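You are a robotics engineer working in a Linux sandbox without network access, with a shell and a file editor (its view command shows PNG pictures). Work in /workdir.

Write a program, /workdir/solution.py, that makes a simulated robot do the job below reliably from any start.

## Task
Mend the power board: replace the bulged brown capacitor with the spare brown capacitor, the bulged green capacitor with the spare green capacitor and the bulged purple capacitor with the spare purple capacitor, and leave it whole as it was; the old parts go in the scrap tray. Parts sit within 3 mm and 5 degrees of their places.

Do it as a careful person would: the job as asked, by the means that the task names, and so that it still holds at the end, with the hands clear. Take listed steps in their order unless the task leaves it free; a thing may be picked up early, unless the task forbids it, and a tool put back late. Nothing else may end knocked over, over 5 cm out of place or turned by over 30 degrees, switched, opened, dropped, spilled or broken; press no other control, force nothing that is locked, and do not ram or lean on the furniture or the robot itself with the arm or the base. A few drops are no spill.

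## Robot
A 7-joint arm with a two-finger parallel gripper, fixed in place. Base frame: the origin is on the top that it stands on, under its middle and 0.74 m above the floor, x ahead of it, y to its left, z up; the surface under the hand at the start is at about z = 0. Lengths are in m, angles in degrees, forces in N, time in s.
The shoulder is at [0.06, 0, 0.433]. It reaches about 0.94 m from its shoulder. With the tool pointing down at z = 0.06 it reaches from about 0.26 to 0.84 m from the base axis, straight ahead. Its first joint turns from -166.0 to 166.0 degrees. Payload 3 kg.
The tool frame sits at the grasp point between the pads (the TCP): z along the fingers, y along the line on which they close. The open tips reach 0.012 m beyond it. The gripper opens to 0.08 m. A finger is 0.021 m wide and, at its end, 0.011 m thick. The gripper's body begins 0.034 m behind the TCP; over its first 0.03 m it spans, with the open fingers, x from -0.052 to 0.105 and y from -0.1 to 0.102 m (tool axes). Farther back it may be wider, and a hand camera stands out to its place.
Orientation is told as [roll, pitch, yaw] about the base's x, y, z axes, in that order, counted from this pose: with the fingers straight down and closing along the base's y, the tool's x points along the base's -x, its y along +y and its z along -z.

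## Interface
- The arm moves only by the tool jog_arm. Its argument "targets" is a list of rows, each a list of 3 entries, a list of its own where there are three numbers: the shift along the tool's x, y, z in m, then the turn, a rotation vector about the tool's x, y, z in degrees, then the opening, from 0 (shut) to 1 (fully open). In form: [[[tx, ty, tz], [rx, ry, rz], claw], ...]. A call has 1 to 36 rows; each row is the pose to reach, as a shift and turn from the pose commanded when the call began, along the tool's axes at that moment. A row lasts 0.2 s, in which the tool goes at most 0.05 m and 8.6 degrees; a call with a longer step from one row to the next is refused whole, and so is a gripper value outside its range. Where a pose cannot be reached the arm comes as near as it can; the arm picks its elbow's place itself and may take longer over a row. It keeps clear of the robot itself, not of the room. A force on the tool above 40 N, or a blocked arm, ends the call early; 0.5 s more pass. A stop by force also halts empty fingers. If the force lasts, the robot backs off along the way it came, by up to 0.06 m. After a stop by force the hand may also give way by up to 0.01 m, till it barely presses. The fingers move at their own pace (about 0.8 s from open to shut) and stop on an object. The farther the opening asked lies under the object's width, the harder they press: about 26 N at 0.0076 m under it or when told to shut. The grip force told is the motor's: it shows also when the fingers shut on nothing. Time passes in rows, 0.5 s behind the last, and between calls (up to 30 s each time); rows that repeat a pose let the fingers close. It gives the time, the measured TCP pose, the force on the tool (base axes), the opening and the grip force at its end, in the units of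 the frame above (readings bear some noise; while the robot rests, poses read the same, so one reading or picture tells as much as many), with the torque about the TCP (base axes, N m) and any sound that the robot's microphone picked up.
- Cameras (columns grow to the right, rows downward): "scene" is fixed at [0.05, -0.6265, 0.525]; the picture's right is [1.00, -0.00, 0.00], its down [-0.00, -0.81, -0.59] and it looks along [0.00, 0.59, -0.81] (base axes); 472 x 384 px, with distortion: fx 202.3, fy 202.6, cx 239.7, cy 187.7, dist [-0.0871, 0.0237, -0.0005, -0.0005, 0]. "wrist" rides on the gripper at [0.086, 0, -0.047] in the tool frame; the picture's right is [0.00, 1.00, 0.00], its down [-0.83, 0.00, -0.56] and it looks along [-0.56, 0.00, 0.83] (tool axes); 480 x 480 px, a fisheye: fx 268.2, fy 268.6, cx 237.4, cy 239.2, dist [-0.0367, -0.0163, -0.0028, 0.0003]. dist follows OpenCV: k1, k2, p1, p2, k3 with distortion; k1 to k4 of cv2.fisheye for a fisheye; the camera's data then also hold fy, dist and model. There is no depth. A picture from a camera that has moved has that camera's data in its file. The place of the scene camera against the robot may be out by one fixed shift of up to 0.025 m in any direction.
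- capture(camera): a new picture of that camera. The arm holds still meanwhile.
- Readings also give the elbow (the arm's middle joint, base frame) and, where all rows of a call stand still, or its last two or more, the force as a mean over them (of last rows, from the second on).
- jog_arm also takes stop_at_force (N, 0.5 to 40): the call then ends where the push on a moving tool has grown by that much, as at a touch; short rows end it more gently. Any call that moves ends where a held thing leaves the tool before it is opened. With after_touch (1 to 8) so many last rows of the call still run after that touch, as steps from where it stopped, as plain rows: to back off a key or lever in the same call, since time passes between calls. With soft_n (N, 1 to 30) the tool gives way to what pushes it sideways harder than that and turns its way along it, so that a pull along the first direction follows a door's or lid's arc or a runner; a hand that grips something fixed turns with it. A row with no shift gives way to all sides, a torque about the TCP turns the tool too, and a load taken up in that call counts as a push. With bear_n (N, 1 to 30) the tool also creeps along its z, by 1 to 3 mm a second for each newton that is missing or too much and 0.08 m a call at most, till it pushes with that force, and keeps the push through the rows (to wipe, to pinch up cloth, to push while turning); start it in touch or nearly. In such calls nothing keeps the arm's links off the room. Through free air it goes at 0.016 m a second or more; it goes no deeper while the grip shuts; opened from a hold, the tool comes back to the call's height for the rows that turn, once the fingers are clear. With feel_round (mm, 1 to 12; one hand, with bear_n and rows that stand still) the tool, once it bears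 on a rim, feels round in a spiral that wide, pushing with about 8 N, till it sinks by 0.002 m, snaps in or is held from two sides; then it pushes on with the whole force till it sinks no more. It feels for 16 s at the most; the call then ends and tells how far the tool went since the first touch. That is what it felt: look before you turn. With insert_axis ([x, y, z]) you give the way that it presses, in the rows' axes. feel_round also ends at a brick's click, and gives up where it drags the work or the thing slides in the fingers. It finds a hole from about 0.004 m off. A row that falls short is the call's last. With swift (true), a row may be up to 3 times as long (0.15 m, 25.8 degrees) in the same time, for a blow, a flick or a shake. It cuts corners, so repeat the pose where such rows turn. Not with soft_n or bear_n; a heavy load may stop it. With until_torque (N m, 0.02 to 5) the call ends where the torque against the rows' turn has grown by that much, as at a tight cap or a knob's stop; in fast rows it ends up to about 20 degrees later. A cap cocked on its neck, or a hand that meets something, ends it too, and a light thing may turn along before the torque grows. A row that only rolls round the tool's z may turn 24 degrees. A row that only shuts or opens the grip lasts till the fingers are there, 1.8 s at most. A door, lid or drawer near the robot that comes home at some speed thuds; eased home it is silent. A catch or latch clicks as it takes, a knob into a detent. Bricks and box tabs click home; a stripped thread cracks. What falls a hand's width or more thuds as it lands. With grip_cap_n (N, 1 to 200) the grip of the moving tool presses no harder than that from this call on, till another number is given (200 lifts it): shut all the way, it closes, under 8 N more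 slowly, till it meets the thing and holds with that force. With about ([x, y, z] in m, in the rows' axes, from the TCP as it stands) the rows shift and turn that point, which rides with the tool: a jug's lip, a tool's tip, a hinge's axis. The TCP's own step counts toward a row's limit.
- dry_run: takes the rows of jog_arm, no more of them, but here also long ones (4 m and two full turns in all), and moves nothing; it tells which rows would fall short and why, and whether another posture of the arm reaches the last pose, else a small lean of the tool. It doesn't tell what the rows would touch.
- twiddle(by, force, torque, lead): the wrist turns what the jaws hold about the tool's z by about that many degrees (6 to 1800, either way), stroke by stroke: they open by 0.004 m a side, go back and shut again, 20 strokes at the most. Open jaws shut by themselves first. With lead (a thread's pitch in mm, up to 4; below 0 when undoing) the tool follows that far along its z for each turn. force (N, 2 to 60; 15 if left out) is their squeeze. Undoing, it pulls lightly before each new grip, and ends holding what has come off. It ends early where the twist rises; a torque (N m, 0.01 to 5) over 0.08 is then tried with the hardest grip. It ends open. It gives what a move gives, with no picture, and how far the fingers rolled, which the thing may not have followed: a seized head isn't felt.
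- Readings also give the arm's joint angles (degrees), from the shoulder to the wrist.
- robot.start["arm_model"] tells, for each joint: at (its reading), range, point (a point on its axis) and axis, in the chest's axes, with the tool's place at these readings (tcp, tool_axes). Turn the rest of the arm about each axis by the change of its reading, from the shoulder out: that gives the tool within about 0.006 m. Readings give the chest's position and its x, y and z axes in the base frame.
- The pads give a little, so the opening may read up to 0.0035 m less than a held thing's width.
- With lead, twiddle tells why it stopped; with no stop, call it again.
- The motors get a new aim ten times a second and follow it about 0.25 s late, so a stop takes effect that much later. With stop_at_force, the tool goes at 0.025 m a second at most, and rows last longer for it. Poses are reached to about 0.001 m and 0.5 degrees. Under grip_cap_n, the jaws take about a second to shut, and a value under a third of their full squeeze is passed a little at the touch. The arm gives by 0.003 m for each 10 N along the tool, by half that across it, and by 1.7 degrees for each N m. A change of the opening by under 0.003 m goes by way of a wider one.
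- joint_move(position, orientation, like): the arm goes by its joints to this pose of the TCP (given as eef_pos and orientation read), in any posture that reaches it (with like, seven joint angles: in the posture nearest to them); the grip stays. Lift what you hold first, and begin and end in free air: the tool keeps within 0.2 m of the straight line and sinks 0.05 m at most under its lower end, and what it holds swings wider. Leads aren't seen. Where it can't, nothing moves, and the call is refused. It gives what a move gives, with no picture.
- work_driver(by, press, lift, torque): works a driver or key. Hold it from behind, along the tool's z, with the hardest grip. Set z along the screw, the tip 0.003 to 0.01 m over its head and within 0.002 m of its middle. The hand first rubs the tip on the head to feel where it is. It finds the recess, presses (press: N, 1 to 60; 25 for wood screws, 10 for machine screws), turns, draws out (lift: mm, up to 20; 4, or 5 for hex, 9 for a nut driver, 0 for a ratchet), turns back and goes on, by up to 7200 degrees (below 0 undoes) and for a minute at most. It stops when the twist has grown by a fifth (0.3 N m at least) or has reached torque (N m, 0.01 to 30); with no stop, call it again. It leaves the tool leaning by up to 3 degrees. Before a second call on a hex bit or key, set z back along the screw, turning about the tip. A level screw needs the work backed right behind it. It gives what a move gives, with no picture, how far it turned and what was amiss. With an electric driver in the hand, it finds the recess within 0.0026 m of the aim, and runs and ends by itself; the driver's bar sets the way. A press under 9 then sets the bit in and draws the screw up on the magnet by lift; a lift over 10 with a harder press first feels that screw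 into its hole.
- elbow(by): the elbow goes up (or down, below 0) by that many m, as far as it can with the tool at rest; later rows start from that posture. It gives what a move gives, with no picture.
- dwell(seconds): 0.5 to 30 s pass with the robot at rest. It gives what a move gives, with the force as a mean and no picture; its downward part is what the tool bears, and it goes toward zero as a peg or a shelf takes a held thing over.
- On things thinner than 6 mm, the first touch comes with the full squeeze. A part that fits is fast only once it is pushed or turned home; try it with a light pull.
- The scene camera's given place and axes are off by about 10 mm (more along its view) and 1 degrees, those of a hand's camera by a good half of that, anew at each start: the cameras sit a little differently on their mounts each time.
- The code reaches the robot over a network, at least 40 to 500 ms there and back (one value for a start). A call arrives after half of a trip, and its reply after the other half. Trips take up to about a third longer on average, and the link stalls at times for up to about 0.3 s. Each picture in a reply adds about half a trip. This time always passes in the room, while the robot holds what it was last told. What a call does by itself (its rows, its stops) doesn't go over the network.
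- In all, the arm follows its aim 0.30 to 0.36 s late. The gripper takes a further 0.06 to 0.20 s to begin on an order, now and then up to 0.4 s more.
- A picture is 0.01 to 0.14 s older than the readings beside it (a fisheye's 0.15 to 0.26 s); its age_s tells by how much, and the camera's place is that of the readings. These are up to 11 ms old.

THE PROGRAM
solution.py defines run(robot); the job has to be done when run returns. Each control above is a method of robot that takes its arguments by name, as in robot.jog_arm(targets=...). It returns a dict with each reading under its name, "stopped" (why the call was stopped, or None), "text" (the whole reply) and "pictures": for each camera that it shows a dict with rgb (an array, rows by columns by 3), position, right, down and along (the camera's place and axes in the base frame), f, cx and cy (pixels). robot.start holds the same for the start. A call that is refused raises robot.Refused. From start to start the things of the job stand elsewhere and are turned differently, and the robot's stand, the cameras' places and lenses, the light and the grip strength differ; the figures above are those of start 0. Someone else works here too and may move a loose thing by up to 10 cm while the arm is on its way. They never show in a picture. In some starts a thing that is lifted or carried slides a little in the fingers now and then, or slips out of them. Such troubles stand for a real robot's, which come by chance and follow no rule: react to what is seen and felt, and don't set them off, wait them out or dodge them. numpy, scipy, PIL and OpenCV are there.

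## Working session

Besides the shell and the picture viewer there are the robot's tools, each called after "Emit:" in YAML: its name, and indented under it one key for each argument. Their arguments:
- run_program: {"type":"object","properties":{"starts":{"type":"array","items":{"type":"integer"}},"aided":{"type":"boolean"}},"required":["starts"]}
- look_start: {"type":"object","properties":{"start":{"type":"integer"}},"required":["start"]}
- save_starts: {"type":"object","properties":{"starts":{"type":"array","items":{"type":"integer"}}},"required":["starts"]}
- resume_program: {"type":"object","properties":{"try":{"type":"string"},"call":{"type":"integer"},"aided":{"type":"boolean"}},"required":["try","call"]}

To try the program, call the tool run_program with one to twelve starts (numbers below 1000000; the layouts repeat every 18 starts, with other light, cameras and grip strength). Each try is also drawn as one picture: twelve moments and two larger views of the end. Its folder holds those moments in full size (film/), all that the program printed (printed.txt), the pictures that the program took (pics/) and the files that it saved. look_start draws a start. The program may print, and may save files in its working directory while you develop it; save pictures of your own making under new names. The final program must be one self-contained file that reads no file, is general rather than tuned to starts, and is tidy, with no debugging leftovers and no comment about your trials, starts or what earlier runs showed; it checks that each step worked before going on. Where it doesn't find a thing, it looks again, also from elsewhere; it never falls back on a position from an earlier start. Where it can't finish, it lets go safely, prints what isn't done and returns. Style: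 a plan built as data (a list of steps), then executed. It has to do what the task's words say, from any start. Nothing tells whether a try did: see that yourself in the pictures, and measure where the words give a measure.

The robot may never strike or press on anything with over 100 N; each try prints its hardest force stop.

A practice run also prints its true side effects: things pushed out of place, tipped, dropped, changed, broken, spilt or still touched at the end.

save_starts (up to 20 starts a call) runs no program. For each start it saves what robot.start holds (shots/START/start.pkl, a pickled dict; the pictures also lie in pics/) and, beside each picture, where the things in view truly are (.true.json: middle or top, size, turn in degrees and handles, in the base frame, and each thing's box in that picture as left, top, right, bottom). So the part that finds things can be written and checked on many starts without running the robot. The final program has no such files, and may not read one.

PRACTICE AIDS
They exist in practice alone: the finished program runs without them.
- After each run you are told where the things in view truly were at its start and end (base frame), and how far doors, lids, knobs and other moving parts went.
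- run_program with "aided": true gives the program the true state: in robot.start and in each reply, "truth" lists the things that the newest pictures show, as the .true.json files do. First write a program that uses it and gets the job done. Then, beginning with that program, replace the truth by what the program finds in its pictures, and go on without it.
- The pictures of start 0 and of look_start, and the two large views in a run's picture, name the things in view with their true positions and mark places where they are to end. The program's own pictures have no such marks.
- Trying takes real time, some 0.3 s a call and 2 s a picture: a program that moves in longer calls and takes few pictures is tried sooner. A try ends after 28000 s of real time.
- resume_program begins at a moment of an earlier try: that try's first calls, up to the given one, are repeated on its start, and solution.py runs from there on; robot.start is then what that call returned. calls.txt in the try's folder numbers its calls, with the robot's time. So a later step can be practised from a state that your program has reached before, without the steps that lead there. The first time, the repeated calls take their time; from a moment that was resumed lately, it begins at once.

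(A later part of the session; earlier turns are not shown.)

```bash
cd /workdir/dev && cat s3_picture.py s4_find.py
```

```text
# --------------------------------------------------------------------------- pictures

MAT_COLOUR = np.array([70.0, 97.0, 113.0])
SHADES = {  # the ranges of the red tint, of the blue tint and of brightness
    "mat": ((-0.45, -0.18), (0.04, 0.28), (12, 400)),
    "board": ((0.1, 0.75), (-4.0, -0.48), (30, 400)),
    "glare": ((0.02, 0.3), (-0.5, -0.12), (150, 400)),
    "foam": ((0.2, 0.52), (-0.06, 0.2), (70, 400)),
    "tray": ((0.55, 4.0), (-0.45, 0.2), (25, 400)),
    "paper": ((-0.12, 0.12), (-0.25, 0.06), (60, 400)),
    "metal": ((-0.15, 0.13), (-0.13, 0.15), (30, 400)),
    "brown": ((0.06, 0.62), (-0.35, 0.07), (8, 135)),
    "green": ((-2.0, -0.2), (-1.0, -0.1), (10, 400)),
    "purple": ((0.0, 1.0), (0.35, 2.0), (12, 400)),
}


def tint_of(colours):
    """Red and blue against green, on a log scale: what stays the same in light and shade."""
    logs = np.log(np.maximum(colours, 0) + 2.0)
    return logs[..., [0, 2]] - logs[..., 1:2]


@lru_cache
def pixel_grid(rows, columns):
    return lattice(np.arange(rows), np.arange(columns))[..., ::-1]


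class Camera:
    """A camera's lens, its colour cast and its pose on what carries it."""

    def __init__(self, data, carrier=(np.zeros(3), np.eye(3))):
        self.focal, self.middle = np.array([data["f"], data["fy"]]), np.array([data["cx"], data["cy"]])
        self.distortion, self.fisheye = np.array(data["dist"], float), data["model"] == "fisheye"
        axes = Rotation.from_matrix(np.column_stack([data["right"], data["down"], data["along"]])).as_matrix()
        self.offset, self.axes = carrier[1].T @ (data["position"] - carrier[0]), carrier[1].T @ axes
        self.gain = None

    def pixels(self, points):
        """Where points given in the camera's own frame show."""
        sideways = np.hypot(points[..., 0], points[..., 1]) + 1e-12
        angle = np.arctan2(sideways, points[..., 2])
        if self.fisheye:
            radius = angle * np.polyval([*self.distortion[::-1], 1], np.minimum(angle, 1.3) ** 2)
        else:
            plain = np.tan(np.minimum(angle, 1.4))
            radius = plain * np.polyval([*self.distortion[[1, 0]], 1], np.minimum(plain, 1.7) ** 2)
        return points[..., :2] * (radius / sideways)[..., None] * self.focal + self.middle

    def rays(self, pixels):
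        """The directions, in the camera's own frame, that pixels look along."""
        angles = np.linspace(0, 1.25, 400)
        radii = (self.pixels(np.column_stack([np.sin(angles), 0 * angles, np.cos(angles)])) - self.middle)[:, 0]
        flat = (pixels - self.middle) / self.focal
        radius = np.linalg.norm(flat, axis=-1, keepdims=True) + 1e-12
        angle = np.interp(radius, radii / self.focal[0], angles)
        return np.concatenate([flat / radius * np.sin(angle), np.cos(angle)], -1)

    def balance(self, rgb):
        """Take out the colour cast, as told by the mat (the bluest large thing) in the camera's first picture."""
        if self.gain is None:
            smooth = cv2.blur(rgb, (5, 5))
            tint = tint_of(smooth[smooth[..., 1] > 30])
            blueness = tint[:, 1] - tint[:, 0]
            mat = tint[blueness > np.percentile(blueness, 97) - 0.15]
            red, blue = np.exp(tint_of(MAT_COLOUR) - np.median(mat, axis=0))
            self.gain = np.array([red, 1, blue], np.float32)
        return rgb * self.gain


class Picture:
    """A picture, with the tool's pose and the opening of the jaws if it is the hand camera's."""

    def __init__(self, rgb, camera, carrier=(np.zeros(3), np.eye(3)), opening=None):
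        self.camera, self.carrier = camera, carrier
        self.rgb = camera.balance(np.asarray(rgb, np.float32))
        self.smooth = cv2.GaussianBlur(self.rgb, (0, 0), 0.7)
        self.tint = tint_of(self.smooth).astype(np.float32)
        self.light, self.whiteness = self.smooth.max(-1), self.smooth.min(-1)
        self.grid, self.masks = pixel_grid(*rgb.shape[:2]), {}
        self.clear = np.ones(rgb.shape[:2], bool) if opening is None else self.beside_hand(opening)

    def beside_hand(self, opening):
        """The pixels that neither the rim of the lens nor the hand takes."""
        hidden = (np.linalg.norm(self.grid - self.camera.middle, axis=-1) > 1.0 * self.camera.focal[0]).astype(np.uint8)
        finger = fingers(opening)[:, :3]
        for side in (-1, 1):
            for depth in (0.01, 0.0, -0.02):
                part = finger[(finger[:, 1] * side > 0) & (np.abs(finger[:, 2] - depth + 0.002) < 0.0125)]
                cv2.fillConvexPoly(hidden, cv2.convexHull(self.pixels_on_tool(part).astype(np.int32)), 1)
        front = self.pixels_on_tool(spheres([0.018], np.linspace(-0.11, 0.11, 21), [-0.031], 0)[:, :3])
        cv2.fillPoly(hidden, [np.vstack([front, [[1000, 1000], [-500, 1000]]]).astype(np.int32)], 1)
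        return cv2.dilate(hidden, np.ones((9, 9), np.uint8)) == 0

    @property
    def position(self):
        return self.carrier[0] + self.carrier[1] @ self.camera.offset

    @property
    def axes(self):
        return self.carrier[1] @ self.camera.axes

    def pixels(self, points):
        return self.camera.pixels((points - self.position) @ self.axes)

    def pixels_on_tool(self, points):
        return self.camera.pixels((points - self.camera.offset) @ self.camera.axes)

    def on_plane(self, pixels, z):
        """The points at height z that the pixels show; far away for those that look too level."""
        rays = self.camera.rays(pixels) @ self.axes.T
        return self.position + rays * (z - self.position[2]) / np.minimum(rays[..., 2:], -1e-3)

    @staticmethod
    def read(image, pixels):
        """The values of an image at any pixel positions; 0 outside it."""
        flat = pixels.reshape(-1, 2).astype(np.float32)
        rows = np.pad(flat, ((0, -len(flat) % 1000), (0, 0))).reshape(-1, 1000, 2)
        values = cv2.remap(np.asarray(image, np.float32), rows, None, cv2.INTER_LINEAR)
        return values.reshape((-1,) + image.shape[2:])[:len(flat)].reshape(pixels.shape[:-1] + image.shape[2:])

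    def sample(self, image, points):
        return self.read(image, self.pixels(points))

    def shows(self, points):
        return self.sample(self.clear, points) > 0.99

    def mask(self, *shades):
        """The pixels that have one of these shades."""
        if shades not in self.masks:
            values = np.dstack([self.tint, self.light])
            inside = [cv2.inRange(values, *np.array(SHADES[shade], float).T) > 0 for shade in shades]
            self.masks[shades] = np.any(inside, axis=0) & self.clear
        return self.masks[shades]


# --------------------------------------------------------------------------- finding the large things

@dataclass(frozen=True)
class Slab:
    """A thing with a level, oblong top.  Its rim shows best in the given mix of red, green and blue."""
    shade: str
    half: tuple
    top: float
    mix: tuple
    glossy: bool = False


BOARD = Slab("board", (0.0998, 0.0698), 0.0298, (1, 0, -1), glossy=True)
FOAM = Slab("foam", (0.065, 0.03), 0.013, (1, 0, 0))
TRAY = Slab("tray", (0.075, 0.055), 0.028, (1, -1, 0))
MAT = Slab("mat", (0.9, 0.33), 0.0, (-1, 0, 1))
LEAFLET_HALF, LEAFLET_HEIGHT = (0.21, 0.097), 0.265
CELL = 0.003


def plan_view(pictures, shade, points):
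    """For each point, how many pictures show it in that shade, and how many show it at all."""
    matching, showing = np.zeros((2,) + points.shape[:-1])
    for picture in pictures:
        pixels = picture.pixels(points)
        matching += picture.read(picture.mask(shade), pixels)
        showing += picture.read(picture.clear, pixels)
    return matching, showing


def rim_of(block, sides=((0, 1), (0, -1), (1, 1), (1, -1)), count=30):
    """Points along the sides (axis, sign) of a block's top, and the directions that lead out there."""
    outward = np.repeat([np.eye(3)[axis] * sign for axis, sign in sides], count, axis=0)
    along = np.cross(UP, outward) * np.tile(np.linspace(-0.9, 0.9, count), len(sides))[:, None]
    return block.world((outward + along) * [*block.half, 0]), outward @ turn("z", block.heading).T


def rim_hits(picture, slab, points, outward, reach):
    """Search across the expected rim for the true one: its pixels, their normals, and which were found."""
    pixels = picture.pixels(points)
    normals = (picture.pixels(points + 1e-3 * np.cross(UP, outward)) - pixels)[:, ::-1] * [1, -1]
    normals *= np.sign((normals * (picture.pixels(points + 1e-3 * outward) - pixels)).sum(1))[:, None]
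    normals /= np.linalg.norm(normals, axis=1, keepdims=True) + 1e-12
    steps = np.arange(-reach - 2, reach + 2.01, 0.25)
    lines = pixels[:, None] + normals[:, None] * steps[:, None]

    def beside(image, shift):
        return picture.read(image, lines + shift * normals[:, None])

    contrast = picture.rgb @ np.array(slab.mix, np.float32)
    inside = picture.mask(slab.shade, "glare") if slab.glossy else picture.mask(slab.shade)
    fall = beside(contrast, -1) - beside(contrast, 1)
    fitting = (beside(inside, -3) > 0.5) & (beside(inside, 3.5) < 0.5) & (beside(picture.clear, 5) > 0.99)
    best = np.argmax(fall * fitting * (np.abs(steps) <= reach), axis=1)[:, None]
    peak = np.take_along_axis(fall * fitting, best, 1)
    weight = np.maximum(fall - peak / 2, 0) * (np.abs(steps - steps[best]) <= 2) + 1e-9
    return pixels + normals * np.average(steps * np.ones_like(weight), 1, weight)[:, None], normals, peak[:, 0] > 10


def fit_rim(pictures, slab, block, reaches=(8, 3), calibrate=False, **rim):
    """Shift and turn a block onto the rim in the pictures, and with `calibrate` the camera on the hand too.

    Returns the block and, for each picture and side, how many points of the rim agree with it."""
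    camera = pictures[0].camera
    offset, axes = camera.offset, camera.axes

    def placed(change):
        if calibrate:
            camera.offset, camera.axes = offset + change[4:7] / 1000, axes @ turn_by(change[7:] / 4)
        return replace(block, centre=block.centre[:2] + change[:2] / 1000, heading=block.heading + change[2] / 2)

    def misses(change):
        points = rim_of(placed(change), **rim)[0]
        return np.array([(((picture.pixels(points) - pixels) * normals).sum(1) + np.tanh(change[3])) * found
                         for picture, (pixels, normals, found) in zip(pictures, hits)])

    change = np.zeros(10 if calibrate else 4)
    restraint = np.array([0.02, 0.02, 0.02, 1.5] + [0.03] * 6)[:len(change)]
    for reach in reaches:
        hits = [rim_hits(picture, slab, *rim_of(placed(change), **rim), reach) for picture in pictures]
        change = least_squares(lambda x: np.append(misses(x), x * restraint), change,
                               loss="soft_l1" if reach > 3 else "cauchy", f_scale=max(reach / 8, 0.3)).x
    agree = (np.abs(misses(change)) < 1) & np.array([found for _, _, found in hits])
    return placed(change), agree.reshape(len(pictures), -1, rim.get("count", 30)).sum(2)


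def find_slab(pictures, slab):
    """The slab as a block, from the picture that shows it whole and best; None if none does."""
    found = []
    for picture in pictures:
        mask = cv2.morphologyEx(picture.mask(slab.shade).astype(np.uint8), cv2.MORPH_CLOSE, np.ones((3, 3)))
        mask = cv2.morphologyEx(mask, cv2.MORPH_OPEN, np.ones((3, 3)))
        for contour in cv2.findContours(mask, cv2.RETR_EXTERNAL, cv2.CHAIN_APPROX_NONE)[0]:
            outline = picture.on_plane(contour[:, 0].astype(float), slab.top)[:, :2].astype(np.float32)
            centre, size, heading = cv2.minAreaRect(outline)
            misfit = np.abs(np.sort(size)[::-1] / 2 / slab.half - 1).max()
            if misfit < 0.2 and cv2.contourArea(outline) > 0.7 * size[0] * size[1]:
                block = Block(np.array(centre), heading + 90 * (size[0] < size[1]), slab.half, slab.top)
                points, outward = rim_of(block)
                around = (points + 0.035 * outward) * [1, 1, 0]
                if picture.sample(picture.mask("mat"), around).mean() > 0.3:
                    block, agree = fit_rim([picture], slab, block)
                    found.append((agree.sum() - 200 * misfit, block))
    return max(found, key=lambda entry: entry[0])[1] if found else None


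def find_table(pictures):
    """The table as a block whose -y side is the front edge: the longest straight border of the mat."""
    span = np.arange(-1.2, 1.2, 2 * CELL)
    points = lattice(span, span, [0.0])[:, :, 0]
    matching, showing = plan_view(pictures, "mat", points)
    parts, count = ndimage.label(ndimage.binary_opening(matching > 0.5, iterations=3))
    if not count:
        return None
    sizes = np.bincount(parts.ravel())[1:]
    mat = np.isin(parts, 1 + np.flatnonzero(sizes > 0.15 * sizes.max()))
    border = points[mat & ndimage.binary_dilation(~mat & (showing > 0.5)) & ndimage.binary_erosion(showing > 0.5)]
    lines = []
    for heading in np.arange(0, 360, 0.5):
        depth = border @ level(heading + 90)
        edge = np.percentile(depth, 2)
        lines.append(((np.abs(depth - edge - 0.004) < 0.008).sum() * (abs(edge) < 0.4), heading, edge))
    _, heading, edge = max(lines)
    along = np.sign((points[mat] @ level(heading)).mean()) * (MAT.half[0] - 0.2)
    return Block(level(heading) * along + level(heading + 90) * (edge + MAT.half[1]), heading, MAT.half, 0.0)


def table_cells(table):
    return table.world(lattice(*(np.arange(-half, half, CELL) for half in table.half), [0.0])[:, :, 0])


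def find_leaflet(pictures, table):
    """The leaflet's footprint, from the long line on which its paper meets the mat."""
    cells = table_cells(table)
    (mat, showing), (paper, _) = plan_view(pictures, "mat", cells), plan_view(pictures, "paper", cells)
    contrast = ((paper - mat) / np.maximum(showing, 1)).astype(np.float32)
    window = lattice(*[np.arange(-75, 76) * CELL] * 2)
    best = (0.3, None)
    for twist in np.arange(-30, 30.1, 1.5):
        along, behind = np.moveaxis(window @ turn("z", twist)[:2, :2], -1, 0)
        kernel = np.sign(behind) * (np.abs(behind) < 0.012) * (np.abs(along) < LEAFLET_HALF[0])
        score = cv2.filter2D(contrast, -1, kernel / np.abs(kernel).sum(), borderType=cv2.BORDER_CONSTANT)
        if score.max() > best[0]:
            heading, foot = table.heading + twist, cells[np.unravel_index(score.argmax(), score.shape)]
            centre = foot + level(heading + 90) * LEAFLET_HALF[1]
            best = (score.max(), Block(centre, heading, LEAFLET_HALF, LEAFLET_HEIGHT))
    return best[1]
```

```bash
cd /workdir/dev && cat s5_caps.py s6_hand.py
```

```text
# --------------------------------------------------------------------------- finding capacitors

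@dataclass(frozen=True)
class Kind:
    """A type of capacitor, and the two sockets that the board has for it (board frame)."""
    colour: str
    radius: float
    length: float
    pitch: float
    sockets: tuple


BROWN = Kind("brown", 0.009, 0.032, 0.0075, ((-0.030, -0.036), (-0.036, 0.009)))
GREEN = Kind("green", 0.008, 0.025, 0.0075, ((0.046, 0.002), (0.082, 0.002)))
PURPLE = Kind("purple", 0.0065, 0.021, 0.005, ((0.080, -0.036), (0.045, -0.036)))
KINDS = (BROWN, GREEN, PURPLE)
LEG = 0.006
BULGE = 0.0035
LID = 0.8
FOOT_ROUNDING = 0.0007


def unit(vectors):
    return vectors / (np.linalg.norm(vectors, axis=-1, keepdims=True) + 1e-12)


def circle(bearings):
    return np.stack([np.cos(np.radians(bearings)), np.sin(np.radians(bearings)), 0.0 * bearings], -1)


def side_of(axis):
    """A level direction at right angles to the axis."""
    return unit(np.cross(axis, [1e-6, 0.0, 1.0]))


@dataclass
class Can:
    """A loose capacitor: its body's middle, the direction from legs to top and, if known, that of its stripe."""
    kind: Kind
    centre: np.ndarray
    axis: np.ndarray
    stripe: np.ndarray = None

    @property
    def top(self):
        return self.centre + self.axis * self.kind.length / 2

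    @property
    def standing(self):
        return abs(self.axis[2]) > 0.85

    def block(self):
        radius, half = self.kind.radius, self.kind.length / 2
        if self.standing:
            return Block(self.centre, 0.0, (radius, radius), self.centre[2] + half, rounding=radius)
        return Block(self.centre - self.axis * LEG / 2, heading_of(self.axis), (half + LEG / 2, radius),
                     self.centre[2] + radius + abs(self.axis[2]) * half)

    def outline(self, camera):
        """A mesh of points that fills the body's outline as seen from a camera's place."""
        sight = self.centre - camera
        across = unit(np.cross(self.axis, sight))
        deep = np.cross(self.axis, across) * np.sign(self.axis @ sight + 1e-9)
        angles = np.linspace(0, np.pi, 13)[:, None, None]
        ends = self.axis * self.kind.length / 2 + np.sin(angles) * deep * self.kind.radius
        return self.centre + np.cos(angles) * across * self.kind.radius + ends * np.linspace(-1, 1, 31)[:, None]

    def lid(self):
        """A mesh of points that fills the metal top."""
        across = side_of(self.axis)
        angles = np.linspace(0, np.pi, 9)[:, None, None]
        deep = np.sin(angles) * np.cross(self.axis, across) * np.linspace(-1, 1, 9)[:, None]
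        return self.top + (np.cos(angles) * across + deep) * self.kind.radius * LID


def mesh_sum(picture, image, mesh):
    """The sum of an image over the pixels that a mesh of points covers."""
    pixels = picture.pixels(mesh)
    one, other = pixels[1:, 1:] - pixels[:-1, :-1], pixels[1:, :-1] - pixels[:-1, 1:]
    areas = np.abs(one[..., 0] * other[..., 1] - one[..., 1] * other[..., 0]) / 2
    return (picture.read(image, (pixels[1:, 1:] + pixels[:-1, :-1]) / 2) * areas).sum()


def closed(image):
    """The image with all dips narrower than a capacitor filled in."""
    return cv2.morphologyEx(image.astype(np.float32), cv2.MORPH_CLOSE, np.ones((51, 51)))


def ground_and_sleeve(picture, kind):
    """The pixels of what capacitors lie on, and those that may be a sleeve of this kind.

    A sleeve mirrors the tray, the foam and the board, but is far duller than they are beside it."""
    def vivid(image, share):
        return image > share * closed(image)

    redness, yellowness = (picture.smooth[..., 0] - picture.smooth[..., other] for other in (1, 2))
    reddish, red = picture.mask("tray"), picture.tint[..., 0]
    in_tray = closed(cv2.erode(reddish.astype(np.uint8), np.ones((7, 7)))) > 0
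    tray = np.where(in_tray, vivid(redness, 0.42) & vivid(red, 0.62), reddish) & vivid(picture.light, 0.45)
    tray |= reddish & (red > 1.0)
    board = picture.mask("board") & vivid(yellowness, 0.55)
    foam, sleeve = picture.mask("foam") & ~in_tray, picture.mask(kind.colour)
    if kind is BROWN:
        sleeve = (sleeve | reddish) & (picture.tint.sum(-1) > 0) & ~tray
    return picture.mask("mat") | foam | board | (tray & ~sleeve), sleeve & ~foam


@lru_cache(maxsize=4)
def evidence_for(picture, kind):
    """How well each pixel suits a body of this kind (-1 to 1), and how much better it suits its metal top."""
    (ground, sleeve), grey = ground_and_sleeve(picture, kind), picture.mask("metal")
    body = np.select([sleeve, ground, picture.mask("board"), picture.clear], [1.0, -1.0, 0.5, 0.3])
    return [cv2.GaussianBlur(image.astype(np.float32), (0, 0), 1.0) for image in (body, 0.7 * grey - 1.0 * sleeve)]


def blobs(mask, width=4):
    """The pixel positions of each patch in a mask, lines thinner than `width` left out."""
    thick = cv2.morphologyEx(mask.astype(np.uint8), cv2.MORPH_OPEN, np.ones((width, width)))
    count, labels = cv2.connectedComponents(thick)
    pixels = np.argwhere(labels)
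    return [pixels[labels[labels > 0] == label, ::-1] for label in range(1, count)]


def leads(pictures, kind, allowed, height=0.0):
    """Allowed places where something small lies on a surface of this height, the likeliest for the kind first."""
    found = []
    for picture in pictures:
        ground, sleeve = ground_and_sleeve(picture, kind)
        odd = picture.clear & ~ground
        odd[odd] = allowed(picture.on_plane(picture.grid[odd], height))
        sleeve &= odd
        for pixels in blobs(odd) + blobs(odd, 12) + blobs(sleeve):
            point = picture.on_plane(pixels.mean(0), height + kind.radius)
            scale = picture.camera.focal[0] / np.linalg.norm(point - picture.position)
            spread = np.sqrt(np.linalg.eigvalsh(np.cov(pixels.T))) / scale
            if spread[0] > 0.0016 and spread[1] < 0.025:
                share = sleeve[pixels[:, 1], pixels[:, 0]].sum() / (2 * kind.radius * kind.length * scale ** 2)
                found.append((0.1 + min(share, 1.0) * min(0.012 / spread[1], 1.0) ** 2, point))
    found.sort(key=lambda lead: -lead[0] - sum(merit for merit, point in found if apart(point, lead[1]) < 0.02))
    points = [point for _, point in found]
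    return [point for k, point in enumerate(points) if all(apart(point, earlier) > 0.015 for earlier in points[:k])]


def fit_can(pictures, guesses):
    """The body that covers its colours in the pictures best, and how well it does (1 at the most)."""
    evidence = [evidence_for(picture, guesses[0].kind) for picture in pictures]

    def score(can):
        return sum(mesh_sum(picture, body, can.outline(picture.position))
                   + (mesh_sum(picture, lid, can.lid()) if can.standing else 0.0)
                   for picture, (body, lid) in zip(pictures, evidence))

    def polished(can):
        def moved(change):
            shift = np.append(change[:2], change[3] * (len(pictures) > 1)) / 1000
            return replace(can, centre=can.centre + shift, axis=turn("z", 5 * change[2]) @ can.axis)

        result = minimize(lambda change: change[3] ** 2 - score(moved(change)), np.zeros(4), method="Nelder-Mead",
                          options=dict(initial_simplex=3 * np.eye(5, 4), xatol=0.1, fatol=0.5))
        return moved(result.x)

    ranked = sorted(guesses, key=score, reverse=True)
    lying, standing = ([can for can in ranked if can.standing == flag] for flag in (False, True))
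    can = max(map(polished, lying[:2] + standing[:2]), key=score)
    area, sleeve = np.array([[mesh_sum(picture, image, can.outline(picture.position)) + 1e-3
                              for image in (np.ones(body.shape), body > 0.6)]
                             for picture, (body, _) in zip(pictures, evidence)]).T
    return can, min(score(can) / area.sum(), (4 if can.standing else 2.5) * (sleeve / (area + 1)).max())


def ways_to_rest(kind, picture, point, heights):
    """Bodies lying or standing on surfaces of these heights that would show where the point does."""
    pixel = picture.pixels(point)
    ways = [(kind.radius, level(heading)) for heading in range(0, 180, 20)] + [(kind.length / 2, UP)]
    return [Can(kind, picture.on_plane(pixel, height + rise), axis) for height in heights for rise, axis in ways]


def directions_round(axis, step):
    """Unit vectors all round an axis, so many degrees apart."""
    side = side_of(axis)
    return circle(np.arange(0, 360, step)) @ np.array([side, np.cross(axis, side), axis])


def leg_evidence(pictures, can, directions):
    """For each direction from leg to leg, how clearly a pair of thin, bright legs shows beyond the body's foot."""
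    pairs = directions * can.kind.pitch / 2
    reach = can.kind.length / 2 + np.linspace(0.0025, LEG - 0.0005, 4)[:, None]
    points = can.centre - can.axis * reach + np.stack([pairs, -pairs], 1)[:, :, None]
    total = 0.0
    for picture in pictures:
        red = np.log(picture.rgb[..., 0] + 15)
        ridges = cv2.dilate(cv2.morphologyEx(red, cv2.MORPH_TOPHAT, np.ones((7, 7))), np.ones((3, 3)))
        total += np.sqrt(picture.sample(ridges, points).mean(2).prod(1))
    return total


def right_way_round(pictures, can):
    """The same body with its axis towards its top."""
    ways = [can] if can.standing else [can, replace(can, axis=-can.axis)]
    return max(ways, key=lambda way: leg_evidence(pictures, way, directions_round(way.axis, 15)).max())


def stripe_of(pictures, can):
    """The direction from a capacitor's axis to its grey stripe; if none shows, towards a leg on the unseen side."""
    normals, heights = directions_round(can.axis, 5), np.linspace(-0.2, 0.4, 13) * can.kind.length
    points = can.centre + normals[:, None] * can.kind.radius + np.outer(heights, can.axis)
    chroma = np.median([np.linalg.norm(picture.sample(picture.tint, points), axis=-1) for picture in pictures], axis=2)
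    facing = np.array([(unit(picture.position - points.mean(1)) * normals).sum(1) for picture in pictures])
    weights = np.maximum(facing - 0.35, 0) * [picture.shows(points).mean(1) for picture in pictures]
    sleeve = np.percentile(chroma[weights > 0], 75) if weights.any() else 1.0
    greyness = (weights * np.clip((0.42 - chroma / sleeve) / 0.15, -1, 1)).sum(0)
    nearness = normals @ normals.T
    scores = ((nearness > 0.85) + 0.03 * nearness) @ greyness
    if not can.standing:
        legs = leg_evidence(pictures, can, normals)
        scores += 3 * legs / (legs.max() + 0.05)
    return unit(np.exp(1.5 * (scores - scores.max())) @ normals)
# --------------------------------------------------------------------------- tops, stripes and holes

@dataclass
class Grip:
    """How a capacitor stands in the fingers, in the tool frame: the middle of its top, its lean about the line
    on which they close, and the bearing of its stripe."""
    kind: Kind
    top: np.ndarray
    lean: float = 0.0
    roll: float = 0.0
    measured: bool = False

    @property
    def axes(self):
        """Its own axes: x towards the stripe, z from the legs to the top."""
        return turn("y", self.lean) @ turn("z", self.roll) @ np.diag([1.0, -1.0, -1.0])

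    def points(self, local):
        return self.top + local @ self.axes.T

    def tool_pose(self, foot, stripe):
        """The tool's pose that stands the body on `foot` with the stripe towards that heading."""
        axes = turn("z", stripe) @ self.axes.T
        return foot + self.kind.length * UP - axes @ self.top, axes


def step_across(picture, image, pixels):
    """How an image's values fall from a pixel inside a curve, which runs round its middle, to one outside."""
    normals = unit(np.gradient(pixels, axis=0)[:, ::-1] * [1, -1])
    normals *= np.sign((normals * (pixels - pixels.mean(0))).sum())
    return picture.read(image, pixels - normals) - picture.read(image, pixels + normals)


def lid_contrast(picture, pixels):
    """How clearly a metal top ends at this closed curve, from 0 to about 1."""
    whiteness = picture.whiteness
    inside = picture.read(whiteness, (pixels + pixels.mean(0)) / 2).mean()
    return np.sqrt(np.maximum(step_across(picture, whiteness, pixels), 0) / (inside + 25)).mean()


def foot_contrast(picture, pixels):
    """How clearly the colour changes across this arc, from 0 to about 1."""
    change = np.linalg.norm(step_across(picture, np.sqrt(picture.smooth + 5), pixels), axis=1)
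    return np.sqrt(change / 5).mean()


def best_of(score, grid, step):
    """The values that score best: the best of a grid, then polished."""
    start = np.array(max(grid, key=score), float)
    simplex = start + step * np.eye(len(start) + 1, len(start))
    return minimize(lambda values: -score(values), start, method="Nelder-Mead",
                    options=dict(initial_simplex=simplex, xatol=0.02, fatol=1e-4)).x


def cross_match(picture, grip, shift=0.0):
    """How well the dark lines on a held top agree with a cross at 45 degrees to the stripe (-1 to 1)."""
    radius = grip.kind.radius * LID
    middle, *arms = picture.pixels_on_tool(grip.points(np.vstack([np.zeros(3), circle(np.array([45, 135])) * radius])))
    arms = np.array(arms) - middle
    corner = np.round(middle).astype(int) - 25
    pixels = picture.grid[corner[1]:corner[1] + 51, corner[0]:corner[0] + 51].reshape(-1, 2)
    weights = np.clip((0.8 - np.linalg.norm((pixels - middle) @ np.linalg.inv(arms), axis=1)) / 0.15, 0, 1)
    pixels, weights = pixels[weights > 0], weights[weights > 0]
    gaps = (pixels - middle - shift) @ unit(arms[:, ::-1] * [1, -1]).T
    lines = np.exp(-gaps ** 2 / 1.6).max(1)
    x, y = ((pixels - middle) / 20).T
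    shading = np.column_stack([x * 0 + 1, x, y, x * x, x * y, y * y]) * weights[:, None]
    both = np.column_stack([lines, -picture.rgb[pixels[:, 1], pixels[:, 0]].sum(1)]) * weights[:, None]
    both -= shading @ np.linalg.lstsq(shading, both, rcond=None)[0]
    return float(unit(both[:, 0]) @ unit(both[:, 1]))


def locate_grip(picture, expected):
    """The place and lean of a held capacitor from its top and the rim of its foot, and how clear the top's rim is.

    One camera tells no depth, so the top is taken to have slid along the fingers only."""
    kind = expected.kind
    lid = circle(np.arange(30, 331, 10)) * kind.radius * LID
    foot = circle(np.arange(-55, 56, 5)) * (kind.radius - FOOT_ROUNDING) - kind.length * UP

    def moved(values):
        return replace(expected, top=expected.top + np.array([0, *values[:2]]) / 1000, lean=expected.lean + values[3],
                       roll=expected.roll + 3 * values[4])

    def clarity(values):
        return lid_contrast(picture, picture.pixels_on_tool(moved(values).points(lid * (1 + values[2] / 20))))

    def top_score(values):
        return (clarity(values) + 0.6 * cross_match(picture, moved(values))
                - 0.012 * np.sqrt(1 + (np.array(values[:4]) / [1.0, 2.0, 1.0, 2.0]) ** 2).sum())

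    def whole_score(values):
        arc = picture.pixels_on_tool(replace(moved(values), roll=0.0).points(foot))
        return top_score(values) + 0.5 * foot_contrast(picture, arc)

    slides_and_rolls = lattice([0], np.arange(-10, 14, 0.5), [0], [0], np.arange(-12, 13, 4)).reshape(-1, 5)
    first = best_of(top_score, slides_and_rolls, 0.7)
    values = best_of(whole_score, [[*first[:3], lean, first[4]] for lean in np.arange(-25, 25.1, 1)], 0.7)
    return replace(moved(values), roll=expected.roll), clarity(values)


def find_roll(picture, grip):
    """The grip with its stripe's bearing made exact by the cross on the top, and how well the cross shows."""
    def score(values):
        return cross_match(picture, replace(grip, roll=grip.roll + values[0]), np.array(values[1:]) / 5)

    values = best_of(score, lattice(np.arange(-42, 43, 6), [0], [-5, 0, 5]).reshape(-1, 3), 2.0)
    return replace(grip, roll=grip.roll + values[0]), score(values)


def lid_at(picture, kind, top):
    """For a capacitor that should stand with its top here: where the top shows and how clearly."""
    rim = circle(np.arange(0, 360, 10)) * kind.radius * LID

    def score(shift):
        return lid_contrast(picture, picture.pixels(top + np.append(shift, 0) / 1000 + rim))

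    shift = best_of(score, lattice(*[np.arange(-6, 6.1, 1)] * 2).reshape(-1, 2), 0.5)
    return top + np.append(shift, 0) / 1000, score(shift)


def stripe_towards(picture, kind, top, heading):
    """How much more clearly the stripe's white end shows on the rim of a top at this heading than opposite it."""
    def whiteness(bearings, shares=(0.85, 0.9)):
        points = top + circle(heading + bearings) * np.array(shares)[:, None, None] * kind.radius
        return picture.sample(picture.whiteness, points).mean()

    stripe, flanks = np.arange(-20, 21, 5), np.outer([-1, 1], np.arange(45, 66, 5)).ravel()
    here, opposite = (whiteness(stripe + side) - whiteness(flanks + side) for side in (0, 180))
    return (here - opposite) / (whiteness(np.arange(0, 360, 5), (0.3, 0.5)) + 10)


def top_tint(pictures, kind, top):
    """The tint of a capacitor's top: grey on a sound one, rust red on a bulged one."""
    disc = top + circle(np.arange(0, 360, 30)) * np.array([0.15, 0.3, 0.45])[:, None, None] * kind.radius
    tints = [picture.sample(picture.tint, disc).mean((0, 1)) for picture in pictures if picture.shows(disc).all()]
    return np.median(tints, axis=0) if tints else np.full(2, np.nan)


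def find_holes(picture, middle, heading, pitch):
    """The middle of a pair of holes near where it should be, and how dark they are (0 to about 1)."""
    red = np.log(picture.smooth[..., 0] + 10)
    darkness = cv2.GaussianBlur(cv2.morphologyEx(red, cv2.MORPH_BLACKHAT, np.ones((13, 13))), (0, 0), 1.2)
    places = middle + lattice(*[np.arange(-25, 26) * 1e-4] * 2, [0.0]).reshape(-1, 3)
    holes = places + level(heading) * pitch / 2 * np.array([-1, 1])[:, None, None]
    scores = np.sqrt(picture.sample(darkness, holes).prod(0)) * picture.shows(holes).all(0)
    return places[scores.argmax()], scores.max()
```

```bash
cd /workdir/dev && cat s7_bench.py s8_eyes.py
```

```text
# --------------------------------------------------------------------------- what stands on the table

BOARD_PARTS = [  # middle, half sizes and top of the base plate, the transformer, the heat sinks and the low parts
    ((0.0, 0.0), (0.112, 0.082), 0.007),
    ((0.004, 0.013), (0.017, 0.018), 0.057),
    ((0.0, 0.058), (0.08, 0.012), 0.063),
    ((-0.072, 0.0), (0.014, 0.052), 0.048),
]
TRAY_FLOOR = 0.004
STORE_HEIGHT = 0.14


class Bench:
    """What has been seen on the table.  Until all large things are, the space under `ceiling` counts as taken."""

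    def __init__(self):
        self.table = self.leaflet = None
        self.ceiling = LEAFLET_HEIGHT + 0.015
        self.slabs, self.loose, self.emptied = {}, {}, set()

    @property
    def inward(self):
        return self.table.heading + 90

    def from_edge(self, along, depth):
        """The point on the table this far along the front edge from the robot, and this far in from it."""
        foot = self.table.local(np.zeros(3))[0]
        return self.table.world(np.array([foot - np.sign(foot) * along, depth - self.table.half[1], 0.0]))

    def socket(self, kind, index):
        return self.slabs[BOARD].world(np.array([*kind.sockets[index], 0.0]))

    def fixtures(self, ignoring=None):
        """Blocks for the board, the trays and the leaflet, but for one socket's capacitor."""
        board, foam, tray, leaflet = self.slabs[BOARD], self.slabs[FOAM], self.slabs[TRAY], self.leaflet
        blocks = [board, foam, replace(foam, half=(0.07, 0.035), top=0.007)]
        blocks += [Block(board.world(np.array([*middle, 0])), board.heading, half, top)
                   for middle, half, top in BOARD_PARTS]
        blocks += [Block(self.socket(kind, index), 0.0, (kind.radius,) * 2, BOARD.top + kind.length + BULGE,
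                         rounding=kind.radius)
                   for kind in KINDS for index in (0, 1) if (kind, index) not in self.emptied | {ignoring}]
        for x, y in ((1, 0), (-1, 0), (0, 1), (0, -1)):
            middle = np.array([x * (tray.half[0] - 0.002), y * (tray.half[1] - 0.002), 0])
            blocks.append(replace(tray, centre=tray.world(middle), half=np.where([x, y], 0.002, tray.half)))
        return blocks + [replace(leaflet, half=(leaflet.half[0] + 0.015, leaflet.half[1] * (1 - 0.8 * share)),
                                 top=leaflet.top * (share + 0.125)) for share in np.arange(8) / 8]

    def things(self, ignoring=None):
        """Blocks for all that stands on the table, but for one loose capacitor or one socket's."""
        return self.fixtures(ignoring) + [can.block() for name, can in self.loose.items() if name != ignoring]

    def surroundings(self):
        """Blocks for the table, the wall behind it, the door behind the robot and the bottles beside the leaflet."""
        back = self.table.local(self.leaflet.centre)[1] + self.table.half[1] if self.leaflet else 2 * self.table.half[1]
        return [self.table, Block(self.from_edge(0.7, back + 0.41), self.table.heading, (1.2, 0.3), 2.0),
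                Block(self.from_edge(-0.5, back + 0.26), self.table.heading, (0.5, 0.3), 2.0),
                Block(self.from_edge(1.1, back + 0.1), self.table.heading, (0.42, 0.17), STORE_HEIGHT)]

    def distance(self, points):
        gaps = [block.distance(points) for block in self.surroundings() + ([] if self.ceiling else self.things())]
        return np.min(gaps + ([points[..., 2] - self.ceiling] if self.ceiling else []), axis=0)

    def finger_room(self, pose, opening, ignoring):
        """The gap between the fingers and all but what they grasp and what they stand on."""
        points = pose[0] + fingers(opening, 8)[:, :3] @ pose[1].T + 0.003 * UP
        return min((block.distance(points).min() for block in self.things(ignoring)
                    if block.distance_in_plan(pose[0]) < 0.06), default=0.02)

    def room_in_plan(self, points, floor, ignoring, for_hand=False):
        """How far points keep from the table's edge and from what rises above a floor.

        With `for_hand`, the room that fingers and palm take beside tall things is left out."""
        def taken(block):
            return 0.1 if block.top > 0.08 else 0.011 if block.top > floor + 0.016 else 0.0

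        gaps = [block.distance_in_plan(points) - for_hand * taken(block)
                for block in self.things(ignoring) + ROBOT_STAND[:1] if block.top > floor + 0.002]
        return np.min(gaps + [-self.table.distance_in_plan(points)])

    def hides(self, target, eye):
        """Whether something stands close before a point, or nearly so, as seen from a camera's place."""
        ahead = np.arange(0.004, 0.06, 0.002)
        sight, clearance = target + np.outer(ahead, unit(eye - target)), np.minimum(ahead / 3, 0.004)
        return self.ceiling is None and any((block.distance(sight) < clearance).any() for block in self.fixtures())

    def floor_under(self, point):
        """The height of what a loose thing at this place rests on."""
        floors = ((BOARD, BOARD.top), (FOAM, FOAM.top), (TRAY, TRAY_FLOOR))
        return max([height for slab, height in floors if self.slabs[slab].distance_in_plan(point) < 0], default=0.0)

    def rim_under(self, can):
        """If a capacitor stands wedged at the rim of the foam's tray, the way that rim runs; else None."""
        foam = self.slabs[FOAM]
        outside = np.abs(foam.local(can.centre)) - foam.half
        if can.standing and -0.018 < outside.max() < 0.012:
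            return level(foam.heading + 90 * outside.argmin())
        return None

    def within_reach(self, points):
        """Which points lie on the table between the robot, the leaflet and the end of the arm's reach."""
        ahead = points @ unit(self.from_edge(1.0, 0.0) - self.from_edge(0.0, 0.0))
        return ((self.table.distance_in_plan(points) < -0.002)
                & (ahead > 0.14) & (np.linalg.norm(points, axis=-1) < 0.88)
                & (self.leaflet.local(points)[..., 1] < -self.leaflet.half[1] - 0.005)
                & (ROBOT_STAND[0].distance_in_plan(points) > 0.01))

    def on_open_table(self, points):
        return (self.within_reach(points) & (self.slabs[BOARD].distance_in_plan(points) > 0.018)
                & (self.slabs[TRAY].distance_in_plan(points) > 0))


# --------------------------------------------------------------------------- looking

ALL_ROUND = np.arange(0, 360, 45)
OLD, SPARE = "bulged", "spare"


class Eyes:
    """Takes the pictures and keeps the bench up to date with them."""

    def __init__(self, robot, arm, bench):
        self.robot, self.arm, self.bench = robot, arm, bench
        self.camera = Camera(robot.start["pictures"]["wrist"], arm.pose)
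        self.overview = []

    def picture(self):
        self.arm.rest()
        rgb = self.robot.capture(camera="wrist")["pictures"]["wrist"]["rgb"]
        return Picture(rgb, self.camera, self.arm.pose, self.arm.opening)

    def blindness(self, target, pose):
        """The penalty for a tool pose from which the camera would not see the target."""
        return 5.0 * self.bench.hides(target, pose[0] + pose[1] @ self.camera.offset)

    def look(self, target, distance, tilt, headings=ALL_ROUND):
        """A list with a picture of the target from one of the headings; empty if the arm gets to none."""
        sight = self.camera.offset + self.camera.axes[:, 2] * distance
        poses = [(target - axes @ sight, axes) for axes in (hand_axes(heading, tilt) for heading in headings)]
        try:
            self.arm.reach([(self.blindness(target, pose), [pose]) for pose in poses])
        except NoWay:
            return []
        return [self.picture()]

    def survey(self, shift=0.0):
        """Three pictures from high above the working part of the table."""
        targets = [self.bench.from_edge(along + shift, 0.2 - shift / 2) for along in (0.48, 0.3, 0.68)]
        self.overview = [picture for target in targets
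                         for picture in self.look(target, 0.45, 28, heading_of(target) + np.arange(90, 271, 45))]
        return self.overview

    # ---- the large things

    def find_large_things(self, pictures):
        bench = self.bench
        bench.table = find_table(pictures) or bench.table
        bench.table = fit_rim(pictures, MAT, bench.table, sides=((1, -1),), count=120)[0]
        bench.leaflet = find_leaflet(pictures, bench.table) or bench.leaflet
        for slab in (BOARD, FOAM, TRAY):
            block = find_slab(pictures, slab)
            if block:
                bench.slabs[slab] = block
        return bench.leaflet is not None and len(bench.slabs) == 3

    def board_views(self, wishes):
        """Pictures of the board for those wishes (distance, tilt, heading against the board) that can be met."""
        board = self.bench.slabs[BOARD]
        return [picture for distance, tilt, heading in wishes
                for picture in self.look(board.world(np.zeros(3)), distance, tilt,
                                         board.heading + heading + np.array([0, -20, 20]))]

    def orient_board(self, pictures):
        """Tell the board's two ends apart by where its capacitors stand."""
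        def standing(board):
            return sum(top_tint(pictures, kind, board.world(np.array([*socket, kind.length])))[1] > -0.42
                       for kind in KINDS for socket in kind.sockets)

        board = self.bench.slabs[BOARD]
        self.bench.slabs[BOARD] = max(board, replace(board, heading=board.heading + 180), key=standing)

    def track(self, slab, picture):
        """Follow a slab that should be about where it was; tell whether it is."""
        block = self.bench.slabs[slab]
        if slab is TRAY:
            floor = replace(block, half=np.array(TRAY.half) - 0.008, top=TRAY_FLOOR)
            return picture.sample(picture.mask("mat"), rim_of(floor)[0]).mean() < 0.1
        fitted, agree = fit_rim([picture], slab, block)
        if agree.reshape(2, 2).sum(1).min() >= 7:
            block = fitted
        points, outward = rim_of(block)
        astray = (picture.sample(picture.mask(slab.shade), points + 0.007 * outward)
                  + picture.sample(picture.mask("mat"), points - 0.005 * outward))
        there = agree.sum() >= 15 and astray.sum() < 14
        if there:
            self.bench.slabs[slab] = block
        return there

    def track_edge(self, point):
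        """Correct the table's front edge by what the camera shows of it near a point; return the shift."""
        picture, table, outward = self.picture(), self.bench.table, -level(self.bench.inward)
        points = point + np.outer(np.linspace(-0.08, 0.08, 30), level(table.heading))
        pixels, _, found = rim_hits(picture, MAT, points, np.tile(outward, (30, 1)), 50)
        shifts = (picture.on_plane(pixels[found], 0.0) - points[found]) @ outward
        if len(shifts) < 8 or (np.abs(shifts - np.median(shifts)) < 0.003).sum() < 8:
            raise Setback("the table's edge does not show")
        shift = outward * np.median(shifts)
        self.bench.table = replace(table, centre=table.centre[:2] + shift[:2])
        return shift

    def find_again(self, slab):
        """Look for a slab that is no longer where it was."""
        last = self.bench.slabs[slab]
        for shift in (None, 0.0, 0.08):
            pictures = self.look(last.world(np.zeros(3)), 0.32, 28) if shift is None else self.survey(shift)
            block = find_slab(pictures, slab)
            if block:
                self.bench.slabs[slab] = replace(block, heading=last.heading + wrap(block.heading - last.heading, 180))
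                if slab is BOARD:
                    self.orient_board(pictures)
                return
        raise Setback(f"the {slab.shade} is not to be seen")

    # ---- loose capacitors

    def could_be(self, name, can, in_tray):
        """Whether a body lies within reach and is none of the other capacitors."""
        bench = self.bench
        known = [other.centre for key, other in bench.loose.items() if key != name]
        known += [bench.socket(kind, index) for kind in KINDS for index in (0, 1) if (kind, index) not in bench.emptied]
        return (bench.within_reach(can.centre) and (in_tray or bench.slabs[TRAY].distance_in_plan(can.centre) > 0)
                and all(apart(can.centre, place) > 1.3 * can.kind.radius for place in known))

    def well_seen(self, can, quality, least):
        """Whether a fit is good enough.  One that stands at an open socket shows little of its own colour."""
        at_socket = any(apart(can.centre, self.bench.socket(*socket)) < 0.004 for socket in self.bench.emptied)
        return quality > (0.02 if at_socket and can.standing else least)

    def inspect(self, name, point, in_tray=False):
        """Look closely, from above and from aside, for a capacitor near a point; None if it isn't there."""
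        bench, kind = self.bench, name[1]
        floor = bench.floor_under(point)
        pictures = self.look(at_height(point, floor), 0.18, 34) or self.look(at_height(point, floor), 0.22, 15)
        nearby = leads(pictures, kind, lambda points: bench.within_reach(points) & (apart(points, point) < 0.13), floor)
        nearby = [lead for lead in nearby if self.could_be(name, Can(kind, lead, UP), in_tray)][:4]
        if not nearby:
            return None
        pictures += self.look(nearby[0], 0.15, 5, heading_of(self.arm.axes[:, 0]) + np.array([90, -90, 45, -45, 0]))
        for lead in nearby:
            showing = [picture for picture in pictures if picture.shows(lead)] or pictures[:1]
            heights = {bench.floor_under(lead + level(heading) * 0.015) for heading in ALL_ROUND}
            can, quality = fit_can(showing, ways_to_rest(kind, pictures[0], lead, heights))
            if self.well_seen(can, quality, 0.3) and self.could_be(name, can, in_tray):
                return right_way_round(showing, can)
        return None

    def places_to_search(self, kind, near):
        """Where to look for a loose capacitor: first where it was, then wherever fresh overviews show something."""
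        bench = self.bench
        yield from [near] if near is not None else leads(self.overview, kind, bench.on_open_table)[:2]
        for shift in (0.0, 0.08):
            yield from leads(self.survey(shift), kind, bench.on_open_table)[:3]
            yield from (bench.slabs[slab].world(np.zeros(3)) for slab in (BOARD, TRAY))

    def find_loose(self, name, near=None):
        self.bench.loose.pop(name, None)
        for count, point in enumerate(self.places_to_search(name[1], near)):
            can = self.inspect(name, point, in_tray=name[0] == OLD or count > 3)
            if can:
                self.bench.loose[name] = can
                return can
        raise Lost(f"the {name[0]} {name[1].colour} capacitor is not to be seen")

    def from_aside(self, can, heading):
        """A list with a picture of a capacitor's side, from as low as the arm gets."""
        headings = heading + np.array([0, -25, 25])
        return self.look(can.centre, 0.15, -20, headings) or self.look(can.centre, 0.14, -3, headings)

    def find_stripe(self, name):
        """Look at a loose capacitor from its sides for the stripe that marks its negative leg."""
        can = self.bench.loose[name]
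        headings = heading_of(side_of(can.axis)) + np.array([0, 120, 240] if can.standing else [0, 180])
        pictures = [picture for heading in headings for picture in self.from_aside(can, heading)]
        seen = pictures and self.confirm(name, pictures)
        if seen:
            seen.stripe = stripe_of(pictures, seen)
        return seen

    def confirm(self, name, pictures=None):
        """A loose capacitor as the pictures, or else a new one, show it; None if it is no longer where it was."""
        can = self.bench.loose[name]
        seen, quality = fit_can(pictures or [self.picture()], [can])
        unmoved = apart(seen.centre, can.centre) < 0.008 and seen.axis @ can.axis > 0.94
        if not (unmoved and self.well_seen(seen, quality, 0.1)):
            return None
        self.bench.loose[name] = seen
        return seen
```

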